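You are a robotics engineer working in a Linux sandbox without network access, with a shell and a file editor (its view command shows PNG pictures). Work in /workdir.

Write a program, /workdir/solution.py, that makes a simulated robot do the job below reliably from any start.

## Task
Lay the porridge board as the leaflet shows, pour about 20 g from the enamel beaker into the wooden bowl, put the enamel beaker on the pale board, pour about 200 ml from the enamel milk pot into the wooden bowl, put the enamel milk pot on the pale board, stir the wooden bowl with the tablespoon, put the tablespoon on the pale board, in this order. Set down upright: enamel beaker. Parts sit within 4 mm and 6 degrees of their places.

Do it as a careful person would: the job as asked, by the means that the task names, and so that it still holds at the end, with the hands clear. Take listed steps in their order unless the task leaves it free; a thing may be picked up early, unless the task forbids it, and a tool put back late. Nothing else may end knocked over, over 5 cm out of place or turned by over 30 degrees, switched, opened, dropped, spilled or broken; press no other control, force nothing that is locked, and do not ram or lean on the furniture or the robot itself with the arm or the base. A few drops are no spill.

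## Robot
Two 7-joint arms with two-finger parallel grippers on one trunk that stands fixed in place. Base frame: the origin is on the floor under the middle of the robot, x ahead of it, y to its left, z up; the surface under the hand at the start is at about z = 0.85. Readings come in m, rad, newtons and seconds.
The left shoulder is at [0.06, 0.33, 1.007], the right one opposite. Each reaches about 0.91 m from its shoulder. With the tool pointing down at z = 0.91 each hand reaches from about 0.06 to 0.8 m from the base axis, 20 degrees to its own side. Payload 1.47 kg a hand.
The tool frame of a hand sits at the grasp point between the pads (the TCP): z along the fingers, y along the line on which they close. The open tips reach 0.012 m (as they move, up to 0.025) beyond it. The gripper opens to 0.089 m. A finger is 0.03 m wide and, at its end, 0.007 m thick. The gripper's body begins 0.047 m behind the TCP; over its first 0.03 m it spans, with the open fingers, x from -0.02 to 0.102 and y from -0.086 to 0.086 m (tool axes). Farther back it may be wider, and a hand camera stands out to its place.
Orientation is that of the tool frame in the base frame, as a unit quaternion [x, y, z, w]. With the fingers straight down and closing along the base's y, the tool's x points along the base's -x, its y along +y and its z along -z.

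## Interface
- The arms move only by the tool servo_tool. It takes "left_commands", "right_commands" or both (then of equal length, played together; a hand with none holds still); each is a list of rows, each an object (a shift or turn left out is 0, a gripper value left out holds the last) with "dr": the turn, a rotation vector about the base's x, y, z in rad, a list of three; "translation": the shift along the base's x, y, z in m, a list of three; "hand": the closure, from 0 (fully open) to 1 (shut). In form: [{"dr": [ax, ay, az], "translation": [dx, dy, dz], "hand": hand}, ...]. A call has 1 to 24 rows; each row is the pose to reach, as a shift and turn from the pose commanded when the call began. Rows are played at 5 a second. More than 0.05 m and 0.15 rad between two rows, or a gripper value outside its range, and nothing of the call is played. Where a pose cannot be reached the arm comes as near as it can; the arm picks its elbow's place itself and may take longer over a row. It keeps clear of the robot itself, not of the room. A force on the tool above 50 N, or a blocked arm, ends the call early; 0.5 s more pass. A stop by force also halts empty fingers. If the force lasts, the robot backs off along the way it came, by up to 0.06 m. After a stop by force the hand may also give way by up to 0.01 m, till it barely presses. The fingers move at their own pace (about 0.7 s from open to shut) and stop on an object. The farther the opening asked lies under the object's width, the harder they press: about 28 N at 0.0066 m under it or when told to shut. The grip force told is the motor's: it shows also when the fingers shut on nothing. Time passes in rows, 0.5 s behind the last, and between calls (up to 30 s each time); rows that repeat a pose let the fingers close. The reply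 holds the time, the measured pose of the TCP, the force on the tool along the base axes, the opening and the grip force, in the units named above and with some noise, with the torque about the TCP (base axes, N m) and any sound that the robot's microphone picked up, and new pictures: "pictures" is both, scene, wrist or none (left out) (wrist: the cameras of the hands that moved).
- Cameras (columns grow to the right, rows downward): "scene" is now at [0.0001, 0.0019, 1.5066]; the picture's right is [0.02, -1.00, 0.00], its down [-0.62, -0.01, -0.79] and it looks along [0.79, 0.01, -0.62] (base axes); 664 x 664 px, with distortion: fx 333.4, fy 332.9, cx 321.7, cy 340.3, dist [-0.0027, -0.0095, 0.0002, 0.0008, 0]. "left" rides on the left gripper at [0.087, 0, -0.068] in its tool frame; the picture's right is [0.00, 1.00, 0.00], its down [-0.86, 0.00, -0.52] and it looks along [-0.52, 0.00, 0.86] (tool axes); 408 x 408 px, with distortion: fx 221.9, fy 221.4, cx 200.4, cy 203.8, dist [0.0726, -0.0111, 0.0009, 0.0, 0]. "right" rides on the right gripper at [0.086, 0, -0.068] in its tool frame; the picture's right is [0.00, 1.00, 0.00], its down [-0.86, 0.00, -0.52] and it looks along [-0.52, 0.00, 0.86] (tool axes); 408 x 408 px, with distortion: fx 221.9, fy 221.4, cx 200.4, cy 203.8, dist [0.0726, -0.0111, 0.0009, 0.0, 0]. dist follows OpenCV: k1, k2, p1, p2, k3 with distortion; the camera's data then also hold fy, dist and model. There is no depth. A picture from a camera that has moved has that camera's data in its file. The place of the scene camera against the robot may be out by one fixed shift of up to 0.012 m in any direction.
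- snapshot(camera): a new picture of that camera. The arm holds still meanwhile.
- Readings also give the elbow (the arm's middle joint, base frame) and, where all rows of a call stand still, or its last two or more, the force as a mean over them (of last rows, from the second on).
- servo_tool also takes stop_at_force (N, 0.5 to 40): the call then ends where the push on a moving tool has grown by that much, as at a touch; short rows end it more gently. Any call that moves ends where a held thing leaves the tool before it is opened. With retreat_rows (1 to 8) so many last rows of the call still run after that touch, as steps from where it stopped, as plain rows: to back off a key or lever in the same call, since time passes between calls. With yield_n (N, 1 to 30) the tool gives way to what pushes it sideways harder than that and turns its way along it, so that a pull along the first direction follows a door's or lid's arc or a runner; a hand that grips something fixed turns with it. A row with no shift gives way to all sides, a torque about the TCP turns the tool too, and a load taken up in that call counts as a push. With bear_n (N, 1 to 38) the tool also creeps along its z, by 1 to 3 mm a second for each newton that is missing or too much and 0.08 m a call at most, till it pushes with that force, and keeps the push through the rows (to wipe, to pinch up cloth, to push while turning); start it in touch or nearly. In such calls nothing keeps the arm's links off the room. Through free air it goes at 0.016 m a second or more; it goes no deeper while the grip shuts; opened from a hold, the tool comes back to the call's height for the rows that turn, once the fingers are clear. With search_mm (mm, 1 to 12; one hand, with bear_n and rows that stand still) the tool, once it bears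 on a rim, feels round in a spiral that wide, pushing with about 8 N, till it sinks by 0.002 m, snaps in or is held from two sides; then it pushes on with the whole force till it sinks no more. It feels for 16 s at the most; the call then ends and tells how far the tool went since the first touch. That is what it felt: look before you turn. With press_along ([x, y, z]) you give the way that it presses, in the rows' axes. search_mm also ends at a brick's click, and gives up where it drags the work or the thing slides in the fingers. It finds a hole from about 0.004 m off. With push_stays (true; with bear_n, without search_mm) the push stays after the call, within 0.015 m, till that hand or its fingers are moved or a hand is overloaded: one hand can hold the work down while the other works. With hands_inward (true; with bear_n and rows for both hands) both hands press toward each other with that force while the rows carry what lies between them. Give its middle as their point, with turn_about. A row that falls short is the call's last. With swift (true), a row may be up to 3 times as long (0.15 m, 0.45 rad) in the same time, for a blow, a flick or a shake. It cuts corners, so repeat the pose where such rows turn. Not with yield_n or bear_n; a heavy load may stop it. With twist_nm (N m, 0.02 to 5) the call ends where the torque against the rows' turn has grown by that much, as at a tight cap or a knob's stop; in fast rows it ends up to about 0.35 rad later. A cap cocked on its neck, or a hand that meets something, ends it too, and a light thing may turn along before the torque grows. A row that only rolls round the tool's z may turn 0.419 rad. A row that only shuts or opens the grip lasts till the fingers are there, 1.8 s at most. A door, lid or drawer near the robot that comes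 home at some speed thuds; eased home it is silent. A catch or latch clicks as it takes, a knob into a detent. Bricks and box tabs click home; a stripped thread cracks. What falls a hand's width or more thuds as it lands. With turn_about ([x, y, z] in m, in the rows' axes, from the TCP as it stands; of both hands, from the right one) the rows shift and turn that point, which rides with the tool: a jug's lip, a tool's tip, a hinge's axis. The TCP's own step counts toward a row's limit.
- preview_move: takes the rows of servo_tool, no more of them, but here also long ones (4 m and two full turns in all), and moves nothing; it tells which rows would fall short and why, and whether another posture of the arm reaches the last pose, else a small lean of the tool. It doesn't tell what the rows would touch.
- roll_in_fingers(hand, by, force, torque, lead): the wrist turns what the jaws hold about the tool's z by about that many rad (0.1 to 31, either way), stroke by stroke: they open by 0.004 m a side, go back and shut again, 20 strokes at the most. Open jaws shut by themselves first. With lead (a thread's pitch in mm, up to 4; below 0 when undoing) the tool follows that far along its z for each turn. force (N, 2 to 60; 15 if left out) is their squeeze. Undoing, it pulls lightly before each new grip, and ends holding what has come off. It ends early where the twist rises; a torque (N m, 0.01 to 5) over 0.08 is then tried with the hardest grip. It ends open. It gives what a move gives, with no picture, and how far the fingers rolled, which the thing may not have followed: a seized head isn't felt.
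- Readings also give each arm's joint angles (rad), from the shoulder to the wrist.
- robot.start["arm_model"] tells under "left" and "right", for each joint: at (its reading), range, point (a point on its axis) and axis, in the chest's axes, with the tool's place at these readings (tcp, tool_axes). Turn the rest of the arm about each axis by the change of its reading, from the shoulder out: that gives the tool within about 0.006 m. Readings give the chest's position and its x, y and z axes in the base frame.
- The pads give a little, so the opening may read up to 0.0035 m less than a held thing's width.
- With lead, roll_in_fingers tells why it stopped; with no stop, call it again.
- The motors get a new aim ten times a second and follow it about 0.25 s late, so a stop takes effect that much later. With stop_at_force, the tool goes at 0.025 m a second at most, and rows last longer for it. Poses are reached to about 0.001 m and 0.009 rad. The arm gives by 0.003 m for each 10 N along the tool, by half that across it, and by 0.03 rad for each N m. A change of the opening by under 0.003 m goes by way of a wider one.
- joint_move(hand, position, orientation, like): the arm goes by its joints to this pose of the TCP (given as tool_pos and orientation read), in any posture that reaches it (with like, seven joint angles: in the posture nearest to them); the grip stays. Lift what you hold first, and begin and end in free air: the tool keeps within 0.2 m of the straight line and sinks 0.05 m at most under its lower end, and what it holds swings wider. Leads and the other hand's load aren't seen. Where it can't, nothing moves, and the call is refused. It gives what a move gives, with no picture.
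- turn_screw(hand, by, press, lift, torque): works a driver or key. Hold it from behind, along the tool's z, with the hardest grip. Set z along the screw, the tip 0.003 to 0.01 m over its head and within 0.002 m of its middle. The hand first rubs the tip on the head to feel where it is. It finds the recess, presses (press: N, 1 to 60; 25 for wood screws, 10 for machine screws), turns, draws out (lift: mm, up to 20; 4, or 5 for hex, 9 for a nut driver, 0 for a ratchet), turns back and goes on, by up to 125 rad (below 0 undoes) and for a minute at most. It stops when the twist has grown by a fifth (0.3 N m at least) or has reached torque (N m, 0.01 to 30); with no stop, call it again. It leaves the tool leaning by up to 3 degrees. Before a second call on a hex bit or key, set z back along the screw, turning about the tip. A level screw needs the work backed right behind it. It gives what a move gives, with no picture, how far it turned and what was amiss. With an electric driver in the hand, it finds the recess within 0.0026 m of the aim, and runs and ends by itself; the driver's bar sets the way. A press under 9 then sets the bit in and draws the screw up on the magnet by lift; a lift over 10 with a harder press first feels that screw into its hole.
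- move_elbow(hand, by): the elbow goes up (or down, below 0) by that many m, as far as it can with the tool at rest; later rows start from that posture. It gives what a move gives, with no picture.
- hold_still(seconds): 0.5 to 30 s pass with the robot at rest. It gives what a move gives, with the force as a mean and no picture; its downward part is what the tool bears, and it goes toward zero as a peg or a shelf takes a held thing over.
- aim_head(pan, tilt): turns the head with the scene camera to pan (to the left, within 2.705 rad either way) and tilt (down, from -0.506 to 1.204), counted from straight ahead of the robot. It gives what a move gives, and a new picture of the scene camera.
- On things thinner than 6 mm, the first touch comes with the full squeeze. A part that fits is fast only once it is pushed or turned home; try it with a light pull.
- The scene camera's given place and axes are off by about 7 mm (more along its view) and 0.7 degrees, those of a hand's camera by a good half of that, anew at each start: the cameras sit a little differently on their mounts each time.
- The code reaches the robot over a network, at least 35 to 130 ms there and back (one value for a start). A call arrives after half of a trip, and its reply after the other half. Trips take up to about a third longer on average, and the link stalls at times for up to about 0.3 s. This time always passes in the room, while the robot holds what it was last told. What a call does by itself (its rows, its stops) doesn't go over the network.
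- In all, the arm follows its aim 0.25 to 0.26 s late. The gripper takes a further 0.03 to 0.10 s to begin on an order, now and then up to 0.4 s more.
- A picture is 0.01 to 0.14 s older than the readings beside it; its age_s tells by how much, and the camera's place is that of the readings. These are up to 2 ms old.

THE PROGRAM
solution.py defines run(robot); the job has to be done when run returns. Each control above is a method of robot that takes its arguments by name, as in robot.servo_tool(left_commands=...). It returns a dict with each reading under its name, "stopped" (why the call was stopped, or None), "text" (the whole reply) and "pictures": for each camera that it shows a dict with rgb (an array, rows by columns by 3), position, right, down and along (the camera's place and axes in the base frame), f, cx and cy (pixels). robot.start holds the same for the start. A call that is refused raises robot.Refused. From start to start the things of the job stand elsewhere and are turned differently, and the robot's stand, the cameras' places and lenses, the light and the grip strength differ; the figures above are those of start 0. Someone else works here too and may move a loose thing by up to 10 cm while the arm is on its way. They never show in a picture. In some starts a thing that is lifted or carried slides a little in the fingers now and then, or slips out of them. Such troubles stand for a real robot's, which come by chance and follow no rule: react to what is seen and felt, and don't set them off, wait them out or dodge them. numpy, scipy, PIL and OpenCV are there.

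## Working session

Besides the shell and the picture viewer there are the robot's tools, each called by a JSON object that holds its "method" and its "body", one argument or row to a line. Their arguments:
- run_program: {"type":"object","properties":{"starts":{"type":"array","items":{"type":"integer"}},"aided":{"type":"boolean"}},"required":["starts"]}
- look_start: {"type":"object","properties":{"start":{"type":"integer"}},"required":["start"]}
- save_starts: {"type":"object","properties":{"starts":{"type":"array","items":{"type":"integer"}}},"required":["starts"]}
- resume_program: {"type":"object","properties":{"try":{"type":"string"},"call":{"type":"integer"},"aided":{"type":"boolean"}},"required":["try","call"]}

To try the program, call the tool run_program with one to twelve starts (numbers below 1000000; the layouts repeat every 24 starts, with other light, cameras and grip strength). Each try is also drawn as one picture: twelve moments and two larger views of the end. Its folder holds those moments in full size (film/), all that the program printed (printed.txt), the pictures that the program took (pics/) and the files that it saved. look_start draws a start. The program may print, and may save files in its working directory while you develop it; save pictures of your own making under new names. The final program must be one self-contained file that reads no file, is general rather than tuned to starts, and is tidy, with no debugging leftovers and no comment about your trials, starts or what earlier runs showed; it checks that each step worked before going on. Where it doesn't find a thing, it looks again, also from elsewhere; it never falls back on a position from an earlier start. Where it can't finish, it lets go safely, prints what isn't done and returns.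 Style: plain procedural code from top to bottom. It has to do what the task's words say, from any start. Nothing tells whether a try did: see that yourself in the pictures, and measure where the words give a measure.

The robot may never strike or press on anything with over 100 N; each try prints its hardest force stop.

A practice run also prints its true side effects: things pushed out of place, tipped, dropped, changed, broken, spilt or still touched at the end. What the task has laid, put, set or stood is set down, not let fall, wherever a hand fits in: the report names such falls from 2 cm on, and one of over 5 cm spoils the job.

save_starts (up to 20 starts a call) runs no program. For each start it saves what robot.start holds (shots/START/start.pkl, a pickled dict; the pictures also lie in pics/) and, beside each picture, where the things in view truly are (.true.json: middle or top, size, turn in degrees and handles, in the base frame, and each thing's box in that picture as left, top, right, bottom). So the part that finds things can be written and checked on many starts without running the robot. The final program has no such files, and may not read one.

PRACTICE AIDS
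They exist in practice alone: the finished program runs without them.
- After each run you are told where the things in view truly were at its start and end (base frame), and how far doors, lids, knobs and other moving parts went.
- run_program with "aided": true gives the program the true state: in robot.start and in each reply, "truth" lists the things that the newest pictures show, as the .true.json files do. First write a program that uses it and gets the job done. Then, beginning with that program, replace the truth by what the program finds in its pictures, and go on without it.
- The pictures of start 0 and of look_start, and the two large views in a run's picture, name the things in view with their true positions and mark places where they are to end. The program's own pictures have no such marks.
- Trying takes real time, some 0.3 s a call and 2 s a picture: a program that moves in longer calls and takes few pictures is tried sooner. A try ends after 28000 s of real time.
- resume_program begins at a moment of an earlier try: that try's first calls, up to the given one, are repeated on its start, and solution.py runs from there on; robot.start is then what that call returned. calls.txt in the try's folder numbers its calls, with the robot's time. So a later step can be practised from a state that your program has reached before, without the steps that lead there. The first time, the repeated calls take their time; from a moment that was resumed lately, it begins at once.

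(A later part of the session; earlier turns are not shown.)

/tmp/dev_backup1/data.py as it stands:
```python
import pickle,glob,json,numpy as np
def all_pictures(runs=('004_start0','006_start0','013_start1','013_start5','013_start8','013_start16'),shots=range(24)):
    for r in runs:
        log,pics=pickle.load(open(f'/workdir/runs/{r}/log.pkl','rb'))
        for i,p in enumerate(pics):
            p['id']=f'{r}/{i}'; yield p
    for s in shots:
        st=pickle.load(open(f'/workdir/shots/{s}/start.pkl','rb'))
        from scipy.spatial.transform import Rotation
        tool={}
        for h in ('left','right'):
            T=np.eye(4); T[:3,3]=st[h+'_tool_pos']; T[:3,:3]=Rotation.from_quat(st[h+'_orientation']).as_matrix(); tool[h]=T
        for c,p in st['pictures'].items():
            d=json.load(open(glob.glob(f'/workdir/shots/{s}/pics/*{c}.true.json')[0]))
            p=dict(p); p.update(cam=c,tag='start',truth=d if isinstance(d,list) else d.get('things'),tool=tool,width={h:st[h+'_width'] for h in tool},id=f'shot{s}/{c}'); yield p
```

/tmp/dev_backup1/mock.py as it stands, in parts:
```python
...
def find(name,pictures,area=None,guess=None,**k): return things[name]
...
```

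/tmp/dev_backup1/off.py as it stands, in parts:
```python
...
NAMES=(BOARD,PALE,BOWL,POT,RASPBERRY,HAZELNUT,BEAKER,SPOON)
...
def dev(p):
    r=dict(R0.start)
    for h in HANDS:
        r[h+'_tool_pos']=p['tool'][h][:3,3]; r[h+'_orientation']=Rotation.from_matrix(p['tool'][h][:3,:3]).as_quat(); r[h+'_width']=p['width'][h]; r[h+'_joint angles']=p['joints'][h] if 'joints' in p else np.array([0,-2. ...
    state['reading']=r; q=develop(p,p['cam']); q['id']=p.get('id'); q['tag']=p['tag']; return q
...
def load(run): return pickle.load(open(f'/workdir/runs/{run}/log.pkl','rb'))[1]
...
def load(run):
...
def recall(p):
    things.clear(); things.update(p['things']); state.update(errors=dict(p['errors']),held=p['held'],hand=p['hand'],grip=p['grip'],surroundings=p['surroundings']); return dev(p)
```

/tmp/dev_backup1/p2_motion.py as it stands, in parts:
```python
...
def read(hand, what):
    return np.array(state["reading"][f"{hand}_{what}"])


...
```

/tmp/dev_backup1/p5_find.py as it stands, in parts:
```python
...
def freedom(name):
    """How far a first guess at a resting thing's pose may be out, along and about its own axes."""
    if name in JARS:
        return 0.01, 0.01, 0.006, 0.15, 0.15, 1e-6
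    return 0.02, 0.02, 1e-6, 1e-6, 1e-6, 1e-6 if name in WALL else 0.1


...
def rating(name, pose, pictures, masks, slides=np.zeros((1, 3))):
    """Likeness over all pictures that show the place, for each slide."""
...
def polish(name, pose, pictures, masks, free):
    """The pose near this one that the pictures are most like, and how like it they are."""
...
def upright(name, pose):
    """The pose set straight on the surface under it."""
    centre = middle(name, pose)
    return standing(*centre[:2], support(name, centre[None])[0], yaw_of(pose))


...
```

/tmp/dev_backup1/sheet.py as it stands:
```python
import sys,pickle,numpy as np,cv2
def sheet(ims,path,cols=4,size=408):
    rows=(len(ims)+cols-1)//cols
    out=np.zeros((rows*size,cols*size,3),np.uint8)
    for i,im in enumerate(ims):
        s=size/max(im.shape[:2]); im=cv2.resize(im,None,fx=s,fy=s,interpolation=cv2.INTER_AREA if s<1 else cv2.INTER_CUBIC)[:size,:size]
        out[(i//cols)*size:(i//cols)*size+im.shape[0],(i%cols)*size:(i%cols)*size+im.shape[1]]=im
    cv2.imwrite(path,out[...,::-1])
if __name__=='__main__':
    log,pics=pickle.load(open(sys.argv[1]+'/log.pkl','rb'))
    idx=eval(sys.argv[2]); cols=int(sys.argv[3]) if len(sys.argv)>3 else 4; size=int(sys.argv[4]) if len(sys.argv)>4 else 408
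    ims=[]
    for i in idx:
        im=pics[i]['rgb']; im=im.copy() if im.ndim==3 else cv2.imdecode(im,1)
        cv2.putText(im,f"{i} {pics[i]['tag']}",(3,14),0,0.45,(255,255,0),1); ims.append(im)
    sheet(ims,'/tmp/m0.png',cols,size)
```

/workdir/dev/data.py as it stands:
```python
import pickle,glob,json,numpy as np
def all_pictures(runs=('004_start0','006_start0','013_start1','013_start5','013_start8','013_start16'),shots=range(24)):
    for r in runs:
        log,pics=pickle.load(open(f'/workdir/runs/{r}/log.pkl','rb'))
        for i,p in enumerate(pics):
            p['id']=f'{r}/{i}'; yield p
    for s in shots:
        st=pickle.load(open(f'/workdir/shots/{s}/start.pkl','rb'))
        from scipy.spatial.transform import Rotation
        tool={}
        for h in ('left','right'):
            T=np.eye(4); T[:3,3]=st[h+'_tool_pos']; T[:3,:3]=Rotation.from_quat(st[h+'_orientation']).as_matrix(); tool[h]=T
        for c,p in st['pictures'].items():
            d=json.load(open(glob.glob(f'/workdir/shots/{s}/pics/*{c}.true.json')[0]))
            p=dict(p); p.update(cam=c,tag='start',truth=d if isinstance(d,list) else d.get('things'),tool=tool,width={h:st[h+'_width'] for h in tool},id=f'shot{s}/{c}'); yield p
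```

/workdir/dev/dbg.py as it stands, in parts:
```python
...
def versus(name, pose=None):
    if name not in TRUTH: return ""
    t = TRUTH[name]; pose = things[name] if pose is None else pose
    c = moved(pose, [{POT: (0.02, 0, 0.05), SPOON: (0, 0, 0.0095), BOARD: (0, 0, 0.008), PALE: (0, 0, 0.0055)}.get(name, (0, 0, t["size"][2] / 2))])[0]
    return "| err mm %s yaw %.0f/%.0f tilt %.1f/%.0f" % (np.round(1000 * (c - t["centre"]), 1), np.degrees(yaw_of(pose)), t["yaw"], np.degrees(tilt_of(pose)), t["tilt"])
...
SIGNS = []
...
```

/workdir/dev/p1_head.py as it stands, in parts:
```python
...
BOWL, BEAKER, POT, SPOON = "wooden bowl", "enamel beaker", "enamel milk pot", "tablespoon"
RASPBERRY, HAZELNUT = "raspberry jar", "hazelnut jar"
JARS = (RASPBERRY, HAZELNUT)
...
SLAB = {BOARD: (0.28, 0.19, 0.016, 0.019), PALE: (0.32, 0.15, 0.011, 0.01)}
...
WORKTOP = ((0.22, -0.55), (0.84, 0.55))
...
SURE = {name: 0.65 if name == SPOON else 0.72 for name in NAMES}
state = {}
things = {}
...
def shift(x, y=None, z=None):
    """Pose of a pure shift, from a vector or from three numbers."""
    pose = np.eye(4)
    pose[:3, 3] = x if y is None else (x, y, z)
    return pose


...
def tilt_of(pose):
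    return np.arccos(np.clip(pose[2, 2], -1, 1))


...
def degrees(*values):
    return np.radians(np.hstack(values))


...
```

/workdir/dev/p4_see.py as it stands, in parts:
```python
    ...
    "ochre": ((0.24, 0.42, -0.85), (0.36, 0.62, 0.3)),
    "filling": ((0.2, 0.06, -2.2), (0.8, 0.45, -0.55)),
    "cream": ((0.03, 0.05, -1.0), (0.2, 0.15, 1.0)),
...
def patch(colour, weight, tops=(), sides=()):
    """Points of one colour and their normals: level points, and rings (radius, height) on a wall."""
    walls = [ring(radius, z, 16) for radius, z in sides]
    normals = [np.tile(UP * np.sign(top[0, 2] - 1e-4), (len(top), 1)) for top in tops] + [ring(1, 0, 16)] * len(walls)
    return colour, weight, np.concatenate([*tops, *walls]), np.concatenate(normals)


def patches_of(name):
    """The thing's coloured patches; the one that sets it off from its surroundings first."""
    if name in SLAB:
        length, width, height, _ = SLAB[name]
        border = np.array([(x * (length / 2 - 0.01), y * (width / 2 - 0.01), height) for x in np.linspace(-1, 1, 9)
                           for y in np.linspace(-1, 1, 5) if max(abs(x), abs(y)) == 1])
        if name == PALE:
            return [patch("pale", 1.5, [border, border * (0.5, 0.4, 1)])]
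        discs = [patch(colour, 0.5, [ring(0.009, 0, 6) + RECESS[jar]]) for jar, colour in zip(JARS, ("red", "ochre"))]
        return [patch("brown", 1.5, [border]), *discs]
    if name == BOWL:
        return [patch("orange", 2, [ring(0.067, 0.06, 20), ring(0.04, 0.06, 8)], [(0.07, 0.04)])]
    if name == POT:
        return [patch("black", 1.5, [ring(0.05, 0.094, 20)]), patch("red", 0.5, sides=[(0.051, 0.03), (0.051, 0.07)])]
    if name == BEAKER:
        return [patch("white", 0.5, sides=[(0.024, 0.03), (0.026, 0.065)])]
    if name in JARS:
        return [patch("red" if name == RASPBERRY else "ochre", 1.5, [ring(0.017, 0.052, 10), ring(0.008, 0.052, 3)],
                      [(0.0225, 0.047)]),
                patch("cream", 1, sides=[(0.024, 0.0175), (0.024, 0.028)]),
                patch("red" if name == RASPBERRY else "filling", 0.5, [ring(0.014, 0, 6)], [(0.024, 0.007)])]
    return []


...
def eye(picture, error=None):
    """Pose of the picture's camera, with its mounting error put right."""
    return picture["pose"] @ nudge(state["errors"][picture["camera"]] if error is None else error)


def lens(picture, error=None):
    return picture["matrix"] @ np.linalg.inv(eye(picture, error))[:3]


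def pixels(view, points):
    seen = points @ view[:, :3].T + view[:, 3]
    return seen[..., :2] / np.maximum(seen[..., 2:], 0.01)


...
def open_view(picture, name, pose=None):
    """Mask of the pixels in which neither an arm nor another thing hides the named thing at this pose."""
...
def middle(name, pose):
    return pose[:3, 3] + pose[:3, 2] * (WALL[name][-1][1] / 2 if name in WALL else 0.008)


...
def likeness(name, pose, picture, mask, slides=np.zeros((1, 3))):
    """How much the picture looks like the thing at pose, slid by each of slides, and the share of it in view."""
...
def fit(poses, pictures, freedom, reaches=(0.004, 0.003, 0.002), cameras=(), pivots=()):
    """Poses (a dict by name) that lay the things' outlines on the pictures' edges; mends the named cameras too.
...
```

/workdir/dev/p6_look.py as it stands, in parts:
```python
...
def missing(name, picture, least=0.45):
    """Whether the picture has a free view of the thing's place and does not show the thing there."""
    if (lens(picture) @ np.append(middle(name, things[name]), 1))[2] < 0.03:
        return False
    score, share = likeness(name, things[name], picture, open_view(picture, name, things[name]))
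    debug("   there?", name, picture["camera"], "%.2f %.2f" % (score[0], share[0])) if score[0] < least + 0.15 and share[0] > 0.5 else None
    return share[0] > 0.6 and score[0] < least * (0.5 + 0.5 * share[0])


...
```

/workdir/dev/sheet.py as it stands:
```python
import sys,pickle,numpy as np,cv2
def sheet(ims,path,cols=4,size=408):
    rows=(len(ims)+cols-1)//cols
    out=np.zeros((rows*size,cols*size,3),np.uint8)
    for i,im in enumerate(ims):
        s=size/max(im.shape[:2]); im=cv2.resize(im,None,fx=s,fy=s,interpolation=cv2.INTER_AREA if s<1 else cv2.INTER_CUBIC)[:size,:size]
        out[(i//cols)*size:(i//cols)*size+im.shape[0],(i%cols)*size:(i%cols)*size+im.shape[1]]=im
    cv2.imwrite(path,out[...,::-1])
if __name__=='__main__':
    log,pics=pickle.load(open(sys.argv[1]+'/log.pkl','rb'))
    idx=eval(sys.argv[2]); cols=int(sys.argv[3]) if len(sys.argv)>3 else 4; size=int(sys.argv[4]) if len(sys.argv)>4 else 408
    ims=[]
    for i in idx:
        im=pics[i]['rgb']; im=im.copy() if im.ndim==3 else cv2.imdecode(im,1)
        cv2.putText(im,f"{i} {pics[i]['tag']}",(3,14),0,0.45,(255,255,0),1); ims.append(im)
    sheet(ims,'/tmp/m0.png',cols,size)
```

```bash
cd /workdir; export OMP_NUM_THREADS=1 OPENBLAS_NUM_THREADS=1; time python3 /tmp/t9.py 1
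```

```text
013_start1/0  | wood 0.90/0.52   3 | milk 0.81/0.51   2 -150 | rasp 0.73/0.49   1  0 | haze 0.84/0.52   4 18 | beak 0.84/0.44   1 | tabl 0.80/0.79   7   -1
013_start5/0  | wood 0.92/0.53   5 | milk 0.80/0.53   2   -2 | rasp 0.84/0.00   1 90 | haze 0.86/0.46   0  0 | beak 0.86/0.38   2 | tabl 0.66/0.63   1    1
013_start8/0  | wood 0.85/0.00   0 | milk 0.86/0.53   2   -1 | rasp 0.80/0.45   4  2 | haze 0.55/0.48   2 90 | beak 0.94/0.51   1 | tabl 0.74/0.68  38    3!!
13_start16/0  | pale 0.90 ? | wood 0.85/0.75   4 | milk 0.72/0.53   3    1 | rasp 0.71/0.60   3  0 | haze 0.92/0.40   3  0 | beak 0.85/0.43   3 | tabl 0.74/0.68   0  166
shot0/scene  | wood 0.83/0.65   4 | milk 0.85/0.53   1    0 | rasp 0.72/0.52   2  0 | haze 0.86/0.58   3  0 | beak 0.87/0.38   2 | tabl 0.73/0.72  10    1
shot1/scene  | wood 0.90/0.48   3 | milk 0.83/0.51   1 -150 | rasp 0.73/0.53   1  0 | haze 0.83/0.59   4 18 | beak 0.88/0.47   1 | tabl 0.79/0.66   3   -2
shot2/scene  | wood 0.93/0.56   2 | milk 0.85/0.50   2   -0 | rasp 0.72/0.61   1  0 | haze 0.89/0.00   1  0 | beak 0.83/0.49   0 | tabl 0.81/0.77   3   -1
shot3/scene  | wood 0.91/0.00   4 | milk 0.84/0.51   2   -1 | rasp 0.75/0.00   0  0 | haze 0.86/0.59   1  0 | beak 0.74/0.47   2 | tabl 0.77/0.69   5   -2
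shot4/scene  | wood 0.86/0.49   1 | milk 0.84/0.52   0  178 | rasp 0.72/0.42   1  0 | haze 0.94/0.59   1  0 | beak 0.86/0.43   1 | tabl 0.66/0.66 359  108!!
shot5/scene  | wood 0.92/0.48   5 | milk 0.79/0.54   2   -2 | rasp 0.84/0.47   3 94 | haze 0.88/0.47   1  0 | beak 0.81/0.43   2 | tabl 0.70/0.68  11 -175
shot6/scene  | wood 0.88/0.00   5 | milk 0.66/0.50   2   -2 | rasp 0.68/0.62   3  0 | haze 0.77/0.41   3  0 | beak 0.93/0.47   2 | tabl 0.80/0.79 372  -91!!
shot7/scene  | wood 0.91/0.00   2 | milk 0.86/0.52   2 -180 | rasp 0.79/0.58   1  0 | haze 0.92/0.58   1  0 | beak 0.88/0.41   0 | tabl 0.82/0.74   8    2
shot8/scene  | wood 0.86/0.72   0 | milk 0.76/0.52   1 -100 | rasp 0.83/0.43  16  0 | haze none | enam none | tabl 0.73/0.65  33    3!!
shot9/scene  | wood 0.88/0.62   3 | milk 0.73/0.51   1   -1 | rasp 0.64/0.47  16  0 | haze 0.80/0.54   1  0 | beak 0.90/0.42   2 | tabl 0.81/0.63   1   -2
shot10/scene  | wood 0.88/0.49   2 | milk 0.68/0.56   2   -1 | rasp none | haze 0.91/0.58   1  0 | beak 0.70/0.53   3 | tabl 0.81/0.70  12   -1
shot11/scene  | wood 0.90/0.62   4 | milk 0.84/0.52   2 -173 | rasp 0.63/0.47   1  0 | haze 0.77/0.54   1  0 | beak 0.87/0.46   1 | tabl 0.82/0.66   5    2
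shot12/scene  | wood 0.83/0.55   8 | milk 0.85/0.49   5    0 | rasp 0.74/0.52   2  0 | haze 0.92/0.66   3  0 | beak 0.73/0.48   1 | tabl 0.82/0.74   6   -0
shot13/scene  | wood 0.89/0.00   1 | milk 0.83/0.54   1   -0 | rasp 0.78/0.39  15  0 | haze 0.82/0.50   5 18 | beak 0.73/0.49   1 | tabl 0.72/0.65   2   -1
shot14/scene  | wood 0.88/0.57   4 | milk 0.84/0.53   1   -2 | rasp 0.73/0.51   0  0 | haze 0.90/0.63   1  0 | beak 0.62/0.46   3 | tabl 0.85/0.83 308  -99!!
shot15/scene  | wood 0.82/0.50   3 | milk 0.88/0.50   1   10 | rasp 0.72/0.41   1  0 | haze 0.94/0.54   1  0 | beak 0.70/0.39   2 | tabl 0.76/0.66   0   -0
shot16/scene  | pale 0.76 ? | wood 0.75/0.55   4 | milk 0.75/0.50   3    1 | rasp 0.72/0.56   3  0 | haze 0.88/0.60   3  0 | beak 0.85/0.47   3 | tabl 0.78/0.73 117   12!!
shot17/scene  | wood 0.85/0.58   4 | milk 0.84/0.53   2 -175 | rasp none | haze 0.67/0.43   1  0 | beak 0.82/0.43   1 | tabl 0.77/0.72 357  -99!!
shot18/scene  | wood 0.85/0.63   1 | milk 0.83/0.53   1    3 | rasp 0.67/0.57   1  0 | haze 0.93/0.59   1  0 | beak 0.65/0.40   2 | tabl 0.79/0.66   0    1
shot19/scene  | wood 0.91/0.00   2 | milk 0.85/0.53   1    1 | rasp 0.80/0.55   0  0 | haze 0.89/0.00   1  0 | beak 0.84/0.39   1 | tabl 0.84/0.72   3   -1
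shot20/scene  | wood 0.90/0.50  30!! | milk 0.81/0.52  27   -2 | rasp 0.76/0.56  28  0 | haze none | enam none | tabl 0.72/0.71  32   -1!!
shot21/scene  | wood 0.88/0.46   4 | milk 0.82/0.53   2    0 | rasp none | haze 0.80/0.53   2  0 | beak 0.81/0.49   3 | tabl 0.84/0.61   4    0
shot22/scene  | wood 0.89/0.49   6 | milk 0.84/0.52   1   19 | rasp 0.67/0.50   1  0 | haze 0.89/0.43   2  0 | beak 0.60/0.46   5 | tabl 0.79/0.71   4   -2
shot23/scene  | wood 0.86/0.66   2 | milk 0.76/0.53   1   -0 | rasp 0.72/0.62   1  0 | haze 0.89/0.00   1  0 | beak 0.77/0.44   4 | tabl 0.76/0.71 287  103!!
{'wooden bowl': 4.2099950313568115, 'enamel milk pot': 6.491695165634155, 'raspberry jar': 24.130987405776978, 'hazelnut jar': 32.32502722740173, 'enamel beaker': 10.776839017868042, 'tablespoon': 155.68175172805786, 'pale board': 1.9112067222595215}
real	4m3.659s
user	4m2.904s
sys	0m0.924s
```

```bash
cd /workdir; cat > /tmp/s1.py <<'E'
exec(open('/workdir/dev/off.py').read())
V=len(sys.argv)>2
def debug(*a):
    if V: print('     ',*a)
def alltruth(P):
    TRUTH.clear()
    for p in P:
        for t in p['truth'] or ():
            if t['name'] in NAMES and 'centre' in t: TRUTH[t['name']]=t
for run in eval(sys.argv[1]):
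    P=load(run); k=next(i for i,p in enumerate(P) if i and p['cam']=='scene'); print(run,k,[p['tag'] for p in P[:k+1]][-2:])
    recall(P[k]); B={n:things[n] for n in SLAB}; E=dict(state['errors']); things.clear(); things.update(B); alltruth(P[:k])
    pics=[dev(p) for p in P[:k]]; overview=pics[0]; pictures=pics[1:]
    for name in NAMES[2:]:
        t=time.time(); pose = find(name, [overview] + pictures, WORKTOP, scouts=[overview], least=SURE[name]); tag=''
        if pose is None: pose=find(name, pictures, WORKTOP); tag='2nd'
        if pose is None: print('  ',name,'none'); continue
        things[name]=pose
        print('  ',name,tag,'%.2f'%rating(name,pose,pics,[open_view(p,name) for p in pics])[0],versus(name),'%.0fs'%(time.time()-t))
E
export OMP_NUM_THREADS=1 OPENBLAS_NUM_THREADS=1; (python3 /tmp/s1.py "('014_start0','014_start1')" > /tmp/a.txt 2>&1 & python3 /tmp/s1.py "('014_start5','014_start23')" > /tmp/b.txt 2>&1; wait); cat /tmp/a.txt /tmp/b.txt
```

```text
014_start0 13 ['30 look', '33 keep_track']
   wooden bowl  0.85 | err mm [ 0.2  1.2 -0.5] yaw -0/-88 tilt 0.0/0 1s
   enamel milk pot  0.77 | err mm [ 0.3 -0.4  0. ] yaw 93/93 tilt 0.0/0 1s
   raspberry jar 2nd 0.70 | err mm [0.9 1.9 0. ] yaw -0/106 tilt 0.0/0 18s
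   hazelnut jar  0.89 | err mm [1.  0.6 0. ] yaw 0/147 tilt 0.0/0 4s
   enamel beaker  0.85 | err mm [ 1.2 -1.  -0.5] yaw 0/-10 tilt 0.0/0 1s
   tablespoon  0.79 | err mm [0.9 0.9 0.5] yaw 176/179 tilt 0.0/0 7s
014_start1 13 ['30 look', '33 keep_track']
   wooden bowl  0.81 | err mm [-0.4  0.8 -0.5] yaw 0/-96 tilt 0.0/0 1s
   enamel milk pot  0.73 | err mm [-1.5 -0.3 -0. ] yaw 150/150 tilt 0.0/0 1s
   raspberry jar 2nd 0.69 | err mm [-0.3  0.5  0. ] yaw -0/-164 tilt 0.0/0 13s
   hazelnut jar  0.85 | err mm [-0.9  0.5  0.4] yaw 0/-172 tilt 17.8/16 3s
   enamel beaker  0.85 | err mm [-0.3  0.5 -0.5] yaw 0/-67 tilt 0.0/0 1s
   tablespoon  0.78 | err mm [-1.   0.7  0.5] yaw 1/2 tilt 0.0/0 7s
014_start5 13 ['30 look', '33 keep_track']
   wooden bowl  0.83 | err mm [-0.7 -0.1 -0.5] yaw -0/-91 tilt 0.0/0 1s
   enamel milk pot  0.73 | err mm [-1.  -0.4 -0. ] yaw 84/83 tilt 0.0/0 1s
   raspberry jar  0.86 | err mm [0.7 0.6 0.1] yaw 94/4 tilt 90.8/90 3s
   hazelnut jar  0.78 | err mm [-0.1  1.   0. ] yaw 1/149 tilt 0.0/0 4s
   enamel beaker  0.89 | err mm [ 1.   0.3 -0.5] yaw 0/-11 tilt 0.0/0 2s
   tablespoon 2nd 0.70 | err mm [-2.5 -2.2  0.5] yaw 167/168 tilt 0.0/0 64s
014_start23 13 ['30 look', '33 keep_track']
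   wooden bowl  0.77 | err mm [-0.5 -0.3 -0.5] yaw 0/-4 tilt 0.0/0 1s
   enamel milk pot 2nd 0.66 | err mm [-0.5 -0.6  0. ] yaw 90/90 tilt 0.0/0 4s
   raspberry jar 2nd 0.71 | err mm [-0.2  0.5  0. ] yaw -3/57 tilt 0.0/0 13s
   hazelnut jar  0.79 | err mm [ 0.7 -0.2  0. ] yaw 1/-10 tilt 0.0/0 3s
   enamel beaker  0.84 | err mm [ 0.6 -1.3 -0.5] yaw 0/159 tilt 0.0/0 1s
   tablespoon 2nd 0.73 | err mm [-0.2 -1.6  0.5] yaw 165/165 tilt 0.0/0 67s
```

```bash
cd /workdir; cat > /tmp/s2.py <<'E'
exec(open('/workdir/dev/off.py').read())
n=eval(sys.argv[2]); ims=[]
for run in eval(sys.argv[1]):
    P=load(run); k=13
    recall(P[k]); T=dict(things)
    for i,p in enumerate(P[:k]):
        q=dev(p)
        if (lens(q) @ np.append(middle(n, T[n]), 1))[2] < 0.03: continue
        s,sh=likeness(n,T[n],q,open_view(q,n,T[n]))
        if sh[0]>0.6:
            c=pixels(lens(q),middle(n,T[n])); h=int(0.05*q['matrix'][0,0]/np.linalg.norm(eye(q)[:3,3]-T[n][:3,3]))
            im=cv2.resize(cv2.getRectSubPix(np.clip(q['rgb'],0,255).astype(np.uint8),(2*h,2*h),tuple(map(float,c))),(200,200),interpolation=cv2.INTER_CUBIC); cv2.putText(im,f"{run[9:]} {i}",(3,16),0,0.6,(255,255,0),2); ims.append(im)
            print(run,i,'%.2f %.2f'%(s[0],sh[0]),' '.join('%.2f*%.1f'%(np.where(f,m,0.4).mean(),w) for m,f,w in SIGNS))
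sheet(ims[:24],'/tmp/m0.png',6,200)
E
python3 /tmp/s2.py "('014_start0','014_start1','014_start23')" RASPBERRY
```

```text
014_start0 0 0.72 1.00 0.90*1.0 1.00*1.0 0.85*0.3 0.61*0.3 0.97*0.3 0.92*0.3 0.95*1.5 0.99*1.0 0.00*0.5
014_start0 3 0.63 0.69 0.68*1.0 0.72*1.0 0.57*0.3 0.50*0.3 1.00*0.3 1.00*0.3 0.68*1.5 1.00*1.0 0.04*0.5
014_start0 4 0.66 0.79 0.72*1.0 0.81*1.0 0.70*0.3 0.85*0.3 1.00*0.3 1.00*0.3 0.78*1.5 1.00*1.0 0.01*0.5
014_start0 5 0.76 1.00 0.98*1.0 1.00*1.0 0.98*0.3 1.00*0.3 1.00*0.3 0.92*0.3 1.00*1.5 0.93*1.0 0.00*0.5
014_start0 9 0.70 0.79 0.75*1.0 0.79*1.0 0.61*0.3 0.66*0.3 1.00*0.3 1.00*0.3 0.81*1.5 1.00*1.0 0.06*0.5
014_start1 0 0.73 1.00 0.92*1.0 1.00*1.0 0.86*0.3 0.70*0.3 1.00*0.3 0.96*0.3 0.95*1.5 0.97*1.0 0.00*0.5
014_start1 4 0.63 0.71 0.68*1.0 0.74*1.0 0.62*0.3 1.00*0.3 1.00*0.3 0.91*0.3 0.65*1.5 1.00*1.0 0.02*0.5
014_start1 5 0.74 1.00 0.98*1.0 1.00*1.0 0.96*0.3 1.00*0.3 0.98*0.3 0.90*0.3 0.99*1.5 0.83*1.0 0.00*0.5
014_start23 0 0.70 1.00 0.90*1.0 1.00*1.0 0.85*0.3 0.69*0.3 1.00*0.3 0.86*0.3 0.91*1.5 0.84*1.0 0.00*0.5
014_start23 4 0.75 1.00 0.96*1.0 1.00*1.0 0.99*0.3 1.00*0.3 0.96*0.3 0.83*0.3 0.97*1.5 0.97*1.0 0.00*0.5
014_start23 5 0.69 1.00 0.95*1.0 1.00*1.0 0.92*0.3 1.00*0.3 0.68*0.3 1.00*0.3 0.97*1.5 0.54*1.0 0.01*0.5
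```

View /tmp/m0.png

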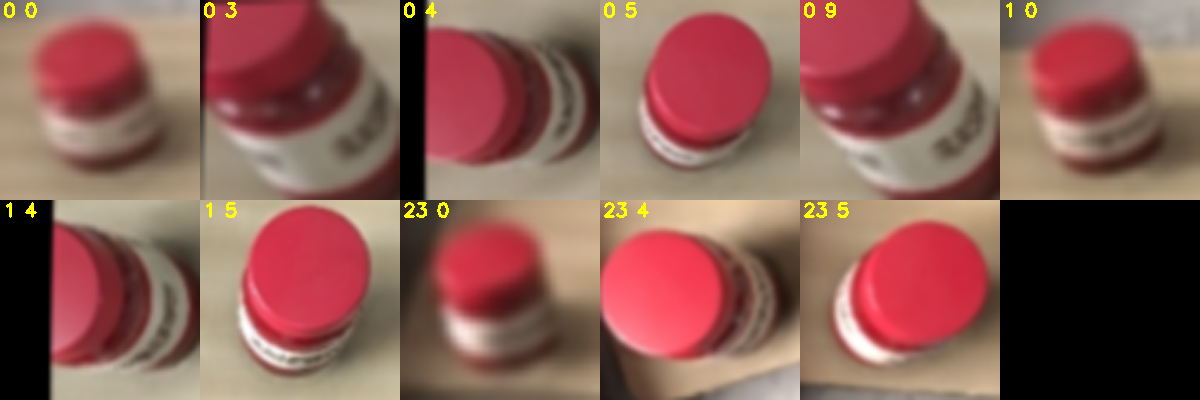

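```bash
cd /workdir; python3 - <<'E'
s=open('dev/p4_see.py').read()
s=s.replace('"filling": ((0.2, 0.06, -2.2), (0.8, 0.45, -0.55))','"filling": ((0.2, -0.25, -2.2), (1.8, 0.45, -0.45))')
s=s.replace('patch("red" if name == RASPBERRY else "filling", 0.5,','patch("filling", 0.5,')
open('dev/p4_see.py','w').write(s)
E
python3 /tmp/s2.py "('014_start0','014_start5','014_start23')" RASPBERRY; python3 /tmp/s2.py "('014_start0','014_start1','014_start23')" HAZELNUT;  python3 /tmp/s2.py "('014_start0','014_start23')" POT; grep -n "picture.*look\|picture.*grasp\|STEP\|grasped" runs/014_start1/printed.txt | head -80
```

```text
014_start0 0 0.93 1.00 0.90*1.0 1.00*1.0 0.85*0.3 0.61*0.3 0.97*0.3 0.92*0.3 0.95*1.5 0.99*1.0 0.96*0.5
014_start0 3 0.78 0.69 0.68*1.0 0.72*1.0 0.57*0.3 0.50*0.3 1.00*0.3 1.00*0.3 0.68*1.5 1.00*1.0 1.00*0.5
014_start0 4 0.85 0.79 0.72*1.0 0.81*1.0 0.70*0.3 0.85*0.3 1.00*0.3 1.00*0.3 0.78*1.5 1.00*1.0 1.00*0.5
014_start0 5 0.97 1.00 0.98*1.0 1.00*1.0 0.98*0.3 1.00*0.3 1.00*0.3 0.92*0.3 1.00*1.5 0.93*1.0 0.87*0.5
014_start0 9 0.84 0.79 0.75*1.0 0.79*1.0 0.61*0.3 0.66*0.3 1.00*0.3 1.00*0.3 0.81*1.5 1.00*1.0 1.00*0.5
014_start5 0 0.90 1.00 0.92*1.0 1.00*1.0 0.74*0.3 1.00*0.3 1.00*0.3 0.72*1.5 0.99*1.0 1.00*0.5
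014_start5 2 0.79 0.74 0.70*1.0 0.81*1.0 0.63*0.3 0.87*0.3 0.89*0.3 0.70*1.5 0.84*1.0 1.00*0.5
014_start5 3 0.86 1.00 0.85*1.0 1.00*1.0 0.88*0.3 1.00*0.3 1.00*0.3 0.77*1.5 0.73*1.0 1.00*0.5
014_start5 4 0.91 1.00 0.86*1.0 1.00*1.0 0.97*0.3 1.00*0.3 0.95*0.3 0.83*1.5 0.85*1.0 1.00*0.5
014_start5 7 0.87 0.84 0.75*1.0 0.83*1.0 0.85*0.3 0.85*0.3 0.87*0.3 1.00*1.5 0.80*1.0 0.90*0.5
014_start5 8 0.95 1.00 0.87*1.0 1.00*1.0 0.91*0.3 1.00*0.3 1.00*0.3 1.00*1.5 0.86*1.0 1.00*0.5
014_start5 9 0.91 1.00 0.88*1.0 1.00*1.0 0.89*0.3 1.00*0.3 1.00*0.3 0.86*1.5 0.88*1.0 0.91*0.5
014_start5 10 0.86 1.00 0.79*1.0 1.00*1.0 0.68*0.3 0.82*0.3 0.87*0.3 1.00*0.3 0.75*1.5 0.89*1.0 1.00*0.5
014_start23 0 0.90 1.00 0.90*1.0 1.00*1.0 0.85*0.3 0.69*0.3 1.00*0.3 0.86*0.3 0.91*1.5 0.84*1.0 0.94*0.5
014_start23 4 0.97 1.00 0.96*1.0 1.00*1.0 0.99*0.3 1.00*0.3 0.96*0.3 0.83*0.3 0.97*1.5 0.97*1.0 0.96*0.5
014_start23 5 0.88 1.00 0.95*1.0 1.00*1.0 0.92*0.3 1.00*0.3 0.68*0.3 1.00*0.3 0.97*1.5 0.54*1.0 0.99*0.5
014_start0 0 0.89 1.00 0.82*1.0 1.00*1.0 0.83*0.3 0.67*0.3 0.85*0.3 1.00*0.3 0.83*1.5 0.98*1.0 0.91*0.5
014_start0 4 0.98 1.00 0.97*1.0 1.00*1.0 0.95*0.3 1.00*0.3 1.00*0.3 1.00*0.3 0.98*1.5 1.00*1.0 0.95*0.5
014_start0 5 0.85 0.86 0.78*1.0 0.79*1.0 0.64*0.3 0.85*0.3 0.71*0.3 1.00*0.3 0.91*1.5 0.93*1.0 0.84*0.5
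014_start1 0 0.86 1.00 0.84*1.0 1.00*1.0 0.84*0.3 0.85*0.3 0.97*0.3 1.00*0.3 0.72*1.5 1.00*1.0 0.63*0.5
014_start1 1 0.82 0.92 0.85*1.0 0.89*1.0 0.78*0.3 0.88*0.3 0.81*0.3 1.00*0.3 0.81*1.5 0.70*1.0 0.74*0.5
014_start1 2 0.90 1.00 0.95*1.0 1.00*1.0 0.92*0.3 0.97*0.3 1.00*0.3 1.00*0.3 0.84*1.5 0.89*1.0 0.65*0.5
014_start1 3 0.92 1.00 0.93*1.0 1.00*1.0 0.90*0.3 0.88*0.3 0.84*0.3 1.00*0.3 0.90*1.5 0.94*1.0 0.75*0.5
014_start1 4 0.88 1.00 0.92*1.0 1.00*1.0 0.98*0.3 0.89*0.3 1.00*0.3 1.00*0.3 0.82*1.5 0.70*1.0 0.88*0.5
014_start1 7 0.80 0.86 0.75*1.0 0.83*1.0 0.65*0.3 1.00*0.3 1.00*0.3 1.00*0.3 0.79*1.5 0.99*1.0 0.35*0.5
014_start1 8 0.88 1.00 0.88*1.0 1.00*1.0 0.88*0.3 0.90*0.3 0.91*0.3 1.00*0.3 0.88*1.5 0.92*1.0 0.52*0.5
014_start1 9 0.90 0.99 0.91*1.0 0.96*1.0 0.82*0.3 0.88*0.3 1.00*0.3 1.00*0.3 0.90*1.5 0.85*1.0 0.82*0.5
014_start1 10 0.73 0.85 0.83*1.0 0.89*1.0 0.78*0.3 0.88*0.3 0.83*0.3 0.54*0.3 0.80*1.5 0.85*1.0 0.14*0.5
014_start23 0 0.87 1.00 0.83*1.0 1.00*1.0 0.86*0.3 0.91*0.3 0.83*0.3 0.97*0.3 0.81*1.5 0.81*1.0 0.91*0.5
014_start23 3 0.74 0.66 0.67*1.0 0.76*1.0 0.51*0.3 0.93*0.3 0.97*0.3 1.00*0.3 0.52*1.5 0.93*1.0 0.99*0.5
014_start23 4 0.87 1.00 0.95*1.0 1.00*1.0 0.95*0.3 1.00*0.3 0.83*0.3 1.00*0.3 0.81*1.5 0.77*1.0 0.68*0.5
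014_start23 5 0.66 0.72 0.72*1.0 0.76*1.0 0.50*0.3 0.87*0.3 0.57*0.3 1.00*0.3 0.55*1.5 0.44*1.0 1.00*0.5
014_start0 0 0.87 1.00 0.93*1.0 0.99*1.0 0.97*0.3 0.71*1.5 1.00*0.5
014_start0 11 0.58 0.71 0.74*1.0 0.84*1.0 0.75*0.3 0.36*1.5 0.44*0.5
014_start0 12 0.85 1.00 0.94*1.0 0.99*1.0 0.99*0.3 0.85*1.5 0.40*0.5
014_start23 0 0.77 1.00 0.88*1.0 0.87*1.0 0.94*0.3 0.60*1.5 0.79*0.5
014_start23 11 0.74 0.70 0.74*1.0 0.67*1.0 0.81*0.3 0.76*1.5
014_start23 12 0.59 0.93 0.87*1.0 0.72*1.0 0.90*0.3 0.81*1.5 0.01*0.5
10:[6 18|46]    picture 1 left 6 look
12:[8 21|50]    picture 2 left 8 look
14:[10 23|54]    picture 3 left 10 look
16:[12 25|58]    picture 4 left 12 look
18:[14 27|62]    picture 5 left 14 look
20:[16 29|66]    picture 6 left 16 look
23:[20 35|76]    picture 7 right 20 look
25:[22 38|82]    picture 8 right 22 look
27:[24 40|87]    picture 9 right 24 look
29:[26 43|90]    picture 10 right 26 look
31:[28 44|95]    picture 11 right 28 look
33:[30 46|99]    picture 12 right 30 look
67:[32 49|134] STEP lay the wooden bowl on the porridge board
72:[35 72|164]    picture 14 left 35 look
75:[37 76|174]    picture 15 left 37 grasp
77:[41 81|180] grasped wooden bowl 0.0076 [-0.0004  0.0003 -0.0004] | err mm [-0.8 -0.4 -0.5] yaw 0/-96 tilt 0.0/0
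89:[53 95|209]    picture 19 left 53 look
92:[55 98|212]    picture 20 left 55 look
94:[55 98|213] STEP lay the raspberry jar on the porridge board
100:[60 108|230]    picture 22 left 60 look
103:[62 112|238]    picture 23 left 62 grasp
105:[66 118|245] grasped raspberry jar 0.0476 [0.0002 0.0005 0.0004] | err mm [-1.  -0.3  0. ] yaw -0/-164 tilt 0.0/0
129:[79 150|318]    picture 27 left 79 look
132:[81 153|324]    picture 28 left 81 look
134:[81 153|324] STEP lay the hazelnut jar on the porridge board
141:[86 164|341]    picture 30 left 86 look
144:[88 167|349]    picture 31 left 88 grasp
146:[92 173|356] grasped hazelnut jar 0.0506 [ 0.0002  0.0014 -0.0003] | err mm [-1.1 -5.8 -5. ] yaw 1/-172 tilt 0.0/16
158:[104 190|392]    picture 35 left 104 look
161:[106 194|398]    picture 36 left 106 look
168:[111 205|421]    picture 38 right 111 look
171:[113 208|428]    picture 39 right 113 grasp
174:[117 214|438] grasped hazelnut jar 0.0492 [-0.0004  0.0006 -0.0003] | err mm [-1.8 -6.  -6. ] yaw 105/-63 tilt 0.0/19
186:[129 226|465]    picture 43 right 129 look
189:[131 228|471]    picture 44 right 131 look
196:[136 239|490]    picture 46 right 136 look
199:[138 242|497]    picture 47 right 138 grasp
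202:[142 247|505] grasped hazelnut jar 0.0473 [ 0.0003 -0.      0.001 ] | err mm [-5.  -4.5 -6. ] yaw 105/-69 tilt 0.0/21
213:[154 259|530]    picture 51 right 154 look
216:[156 262|536]    picture 52 right 156 look
223:[161 271|553]    picture 54 right 161 look
226:[163 274|560]    picture 55 right 163 grasp
229:[167 280|567] grasped hazelnut jar 0.0475 [ 0.     -0.0001  0.0006] | err mm [-5.3 -4.9 -6. ] yaw 105/-68 tilt 0.0/20
241:[179 292|594]    picture 59 right 179 look
244:[181 294|599]    picture 60 right 181 look
246:[181 294|599] STEP pour 20 g from the enamel beaker
251:[186 304|618]    picture 62 left 186 look
254:[188 309|626]    picture 63 left 188 grasp
256:[192 315|639] grasped enamel beaker 0.0546 [-0.0006 -0.0006  0.0004] | err mm [-1.9  0.9 -0.5] yaw 0/-67 tilt 0.0/0
264:[199 329|711] STEP put the enamel beaker on the pale board
274:[209 343|743]    picture 69 left 209 look
277:[209 343|743] STEP pour 200 ml from the enamel milk pot
282:[214 353|760]    picture 71 left 214 look
285:[216 355|766]    picture 72 left 216 grasp
287:[220 360|773] grasped enamel milk pot 0.0091 [0.0005 0.0012 0.0019] | err mm [-1.5 -0.8  0. ] yaw 150/150 tilt 0.0/0
310:[237 380|834]    picture 79 left 237 look
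315:[241 388|847]    picture 80 left 241 look
318:[243 394|857]    picture 81 left 243 grasp
321:[247 399|867] grasped enamel milk pot 0.0079 [0.0001 0.0006 0.0004] | err mm [-1.  -0.8  0. ] yaw -162/-162 tilt 0.0/0
328:[254 412|980] STEP put the enamel milk pot on the pale board
337:[264 425|1042]    picture 87 left 264 look
340:[264 425|1042] STEP stir the wooden bowl
346:[269 433|1059]    picture 89 right 269 look
349:[271 435|1064]    picture 90 right 271 grasp
351:[275 440|1071] grasped tablespoon 0.0165 [0.0002 0.0003 0.0001] | err mm [-1.   0.6  0.5] yaw 2/2 tilt 0.0/0
361:[283 450|1094]    picture 93 right 283 look
371:[288 464|1121]    picture 95 left 288 look
374:[290 468|1129]    picture 96 left 290 grasp
376:[294 474|1138] grasped tablespoon 0.0165 [-0.0001  0.0005  0.0003] | err mm [-1.3  0.1  0.5] yaw -6/-7 tilt 0.0/0
391:[302 483|1157]    picture 99 left 302 look
401:[307 497|1186]    picture 101 left 307 look
404:[309 500|1192]    picture 102 left 309 grasp
406:[313 505|1201] grasped tablespoon 0.0164 [ 0.0004 -0.0001 -0.    ] | err mm [-0.5 -0.5  0.5] yaw -7/-6 tilt 0.0/0
419:[320 515|1252] STEP put the tablespoon on the pale board
430:[330 531|1292]    picture 108 left 330 look
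```

```bash
cd /workdir; cat > /tmp/j1.py <<'E'
exec(open('/workdir/dev/off.py').read())
def debug(*a): pass
def truth_in(p,n):
    t=[t for t in p['truth'] or () if t['name']==n]; return t[0] if t else None
for run in eval(sys.argv[1]):
    P=load(run)
    for i in range(14,len(P)-1):
        a,b=P[i],P[i+1]
        if not('look' in a['tag'] and ('look' in b['tag'] or 'grasp' in b['tag'])): continue
        for n in JARS:
            t=truth_in(b,n); t0=truth_in(a,n)
            if not t or not t0 or np.linalg.norm(np.subtract(t['centre'],t0['centre']))>0.003: continue
            qa=recall(a); c=pixels(lens(qa),np.array(t['centre']))
            if np.abs(c-(200,160)).max()>45: continue
            qb=recall(b); TRUTH[n]=t
            for pics in ([qa],[qa,qb]):
                masks=[open_view(p,n) for p in pics]
                g=upright(n,shift(np.array(t['centre'])-(0.003,0.002,0.026))) if t['tilt']<45 else P[13]['things'][n]
                level=g
                for _ in range(2): level = polish(n, upright(n, level), pics, masks, freedom(BOWL))[0]
                r,a0=fit({n:level},pics,{n:freedom(BOWL)}); level=r[n]
                r,a1=fit({n:polish(n,g,pics,masks,freedom(n))[0]},pics,{n:freedom(n)}); f=r[n]
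                r,a2=fit({n:g if t['tilt']>45 else level},pics,{n:freedom(n)},(0.008,0.005,0.003,0.002,0.002)); f2=r[n]
                e=lambda X:'%.1f/%4.1f'%(1000*np.linalg.norm(middle(n,X)-t['centre']),np.degrees(tilt_of(X)))
                print(run[4:],i,b['tag'][-4:],n[:4],len(pics),'true %2d'%t['tilt'],'| up',e(level),'%.2f %.2f'%(a0,rating(n,level,pics,masks)[0]),'| free',e(f),'%.2f %.2f'%(a1,rating(n,f,pics,masks)[0]),'| free2',e(f2),'%.2f %.2f'%(a2,rating(n,f2,pics,masks)[0]))
E
export OMP_NUM_THREADS=1 OPENBLAS_NUM_THREADS=1; (python3 /tmp/j1.py "('014_start0','014_start1')" > /tmp/a.txt 2>&1 & python3 /tmp/j1.py "('014_start5','014_start23')" > /tmp/b.txt 2>&1; wait); cat /tmp/a.txt /tmp/b.txt
```

```text
start0 48 rasp rasp 1 true  0 | up 0.6/ 0.0 0.78 0.97 | free 6.4/12.8 0.74 0.98 | free2 3.1/ 3.3 0.93 0.98
start0 48 rasp rasp 2 true  0 | up 0.6/ 0.0 0.74 0.98 | free 2.1/ 5.4 0.73 0.97 | free2 1.2/ 1.7 0.76 0.98
start0 53 look rasp 1 true  0 | up 0.4/ 0.0 0.98 0.98 | free 1.6/ 0.4 0.97 0.98 | free2 1.6/ 0.3 0.97 0.98
start0 53 look rasp 2 true  0 | up 1.1/ 0.0 0.75 0.99 | free 2.5/ 0.3 0.87 0.99 | free2 2.5/ 0.2 0.87 0.99
start0 56 rasp haze 1 true  0 | up 0.5/ 0.0 0.88 0.96 | free 5.5/12.2 1.00 0.98 | free2 2.5/ 3.6 0.93 0.98
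start0 56 rasp haze 2 true  0 | up 0.6/ 0.0 0.82 0.97 | free 2.7/ 6.4 0.80 0.97 | free2 1.5/ 3.7 0.85 0.97
start0 61 look haze 1 true  0 | up 0.7/ 0.0 0.95 0.98 | free 1.9/ 0.5 0.95 0.98 | free2 1.9/ 0.5 0.95 0.98
start0 61 look haze 2 true  0 | up 2.2/ 0.0 0.70 0.97 | free 2.9/ 0.8 0.83 0.97 | free2 2.9/ 1.1 0.82 0.98
start1 22 rasp rasp 1 true  0 | up 1.0/ 0.0 0.80 0.98 | free 6.6/13.1 0.80 0.98 | free2 0.7/ 4.4 0.71 0.98
start1 22 rasp rasp 2 true  0 | up 1.0/ 0.0 0.76 0.98 | free 0.8/ 0.9 0.75 0.98 | free2 0.8/ 0.5 0.72 0.98
start1 27 look rasp 1 true  0 | up 1.2/ 0.0 0.98 0.98 | free 1.1/ 0.5 0.98 0.98 | free2 1.1/ 0.5 0.98 0.98
start1 27 look rasp 2 true  0 | up 0.9/ 0.0 0.81 0.98 | free 1.1/ 1.4 0.88 0.99 | free2 1.0/ 1.6 0.87 0.98
start1 30 rasp haze 1 true 16 | up 7.6/ 0.0 0.81 0.97 | free 4.7/ 5.8 0.94 0.97 | free2 5.0/ 4.8 0.92 0.97
start1 30 rasp haze 2 true 16 | up 7.7/ 0.0 0.67 0.95 | free 1.7/12.0 0.73 0.95 | free2 1.8/11.7 0.75 0.95
start1 35 look haze 1 true 19 | up 8.8/ 0.0 0.90 0.94 | free 5.2/ 4.4 0.89 0.94 | free2 6.8/ 5.7 0.92 0.94
start1 35 look haze 2 true 19 | up 8.9/ 0.0 0.60 0.78 | free 11.0/11.9 0.59 0.79 | free2 6.3/ 6.2 0.69 0.84
start1 38 rasp haze 1 true 19 | up 8.1/ 0.0 0.71 0.97 | free 4.0/ 9.3 0.98 0.97 | free2 4.8/ 8.8 0.95 0.97
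start1 38 rasp haze 2 true 19 | up 8.7/ 0.0 0.66 0.79 | free 1.7/15.2 0.75 0.85 | free2 6.5/ 2.3 0.73 0.80
start1 43 look haze 1 true 21 | up 8.8/ 0.0 0.61 0.86 | free 4.6/ 9.1 1.00 0.87 | free2 7.3/ 1.6 0.88 0.86
start1 43 look haze 2 true 21 | up 9.0/ 0.0 0.51 0.76 | free 3.2/13.5 0.80 0.84 | free2 3.8/10.9 0.77 0.80
start1 46 rasp haze 1 true 21 | up 6.4/ 0.0 0.55 0.85 | free 4.0/ 3.8 0.54 0.88 | free2 4.2/ 4.0 0.56 0.86
start1 46 rasp haze 2 true 21 | up 9.1/ 0.0 0.58 0.81 | free 5.7/ 8.7 0.75 0.85 | free2 6.1/ 7.6 0.74 0.81
start1 51 look haze 1 true 20 | up 9.0/ 0.0 0.61 0.87 | free 4.0/ 4.7 0.61 0.87 | free2 8.0/ 0.6 0.87 0.86
start1 51 look haze 2 true 20 | up 7.6/ 0.0 0.35 0.77 | free 1.8/19.6 0.83 0.82 | free2 4.1/10.9 0.80 0.82
start1 54 rasp haze 1 true 20 | up 6.6/ 0.0 0.56 0.84 | free 4.4/ 5.8 0.59 0.88 | free2 4.0/ 5.1 0.60 0.84
start1 54 rasp haze 2 true 20 | up 9.4/ 0.0 0.54 0.79 | free 5.3/10.0 0.79 0.84 | free2 5.8/ 8.8 0.80 0.85
start1 59 look haze 1 true 20 | up 6.3/ 0.0 0.56 0.86 | free 3.4/ 3.5 0.60 0.85 | free2 3.9/ 3.7 0.63 0.87
start1 59 look haze 2 true 20 | up 6.3/ 0.0 0.43 0.80 | free 2.1/17.1 0.81 0.85 | free2 2.0/16.5 0.82 0.85
start5 46 rasp rasp 1 true 90 | up 5.9/ 0.0 0.39 0.65 | free 3.7/91.5 0.84 0.93 | free2 3.5/90.7 0.82 0.93
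start5 46 rasp rasp 2 true 90 | up 6.3/ 0.0 0.36 0.60 | free 1.9/90.6 0.82 0.94 | free2 2.4/89.7 0.77 0.93
start5 48 rasp rasp 1 true 90 | up 7.0/ 0.0 0.29 0.66 | free 3.0/92.8 0.84 0.93 | free2 1.9/90.6 0.83 0.93
start5 48 rasp rasp 2 true 90 | up 4.4/ 0.0 0.28 0.53 | free 1.7/89.3 0.60 0.93 | free2 1.6/91.8 0.65 0.94
start5 50 rasp rasp 1 true 90 | up 6.4/ 0.0 0.39 0.66 | free 3.2/92.3 0.85 0.93 | free2 3.3/90.6 0.80 0.93
start5 50 rasp rasp 2 true 90 | up 6.9/ 0.0 0.27 0.62 | free 0.2/92.0 0.76 0.94 | free2 0.2/91.2 0.78 0.94
start5 53 look rasp 1 true 90 | up 4.3/ 0.0 0.31 0.67 | free 3.6/89.1 0.83 0.95 | free2 3.4/89.4 0.83 0.96
start5 53 look rasp 2 true 90 | up 5.7/ 0.0 0.38 0.66 | free 3.1/90.2 0.86 0.96 | free2 3.1/90.2 0.86 0.96
start23 22 rasp rasp 1 true  0 | up 0.9/ 0.0 0.85 0.96 | free 3.5/12.4 0.81 0.97 | free2 2.7/ 2.8 0.93 0.97
start23 22 rasp rasp 2 true  0 | up 0.7/ 0.0 0.79 0.98 | free 0.4/ 2.8 0.83 0.98 | free2 0.4/ 2.7 0.84 0.98
start23 27 look rasp 1 true  0 | up 0.2/ 0.0 0.94 0.97 | free 0.2/ 0.1 0.95 0.97 | free2 0.3/ 0.2 0.94 0.97
start23 27 look rasp 2 true  0 | up 0.1/ 0.0 0.88 0.98 | free 0.9/ 0.6 0.88 0.98 | free2 0.8/ 0.6 0.87 0.98
start23 30 rasp haze 1 true  0 | up 0.6/ 0.0 0.75 0.96 | free 4.3/ 8.3 0.82 0.97 | free2 3.1/ 3.4 0.76 0.97
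start23 30 rasp haze 2 true  0 | up 0.6/ 0.0 0.64 0.97 | free 1.4/ 1.7 0.73 0.97 | free2 1.6/ 2.4 0.72 0.98
start23 36 rasp haze 1 true  0 | up 0.7/ 0.0 0.75 0.96 | free 4.1/ 8.6 0.87 0.97 | free2 2.3/ 2.7 0.83 0.97
start23 36 rasp haze 2 true  0 | up 1.3/ 0.0 0.69 0.97 | free 1.2/ 0.6 0.70 0.97 | free2 1.2/ 0.9 0.70 0.97
start23 41 look haze 1 true  0 | up 0.3/ 0.0 0.95 0.98 | free 3.4/ 8.9 0.93 0.98 | free2 0.9/ 0.3 0.95 0.98
start23 41 look haze 2 true  0 | up 0.3/ 0.0 0.86 0.98 | free 4.4/10.6 0.81 0.94 | free2 0.4/ 0.2 0.85 0.97
```

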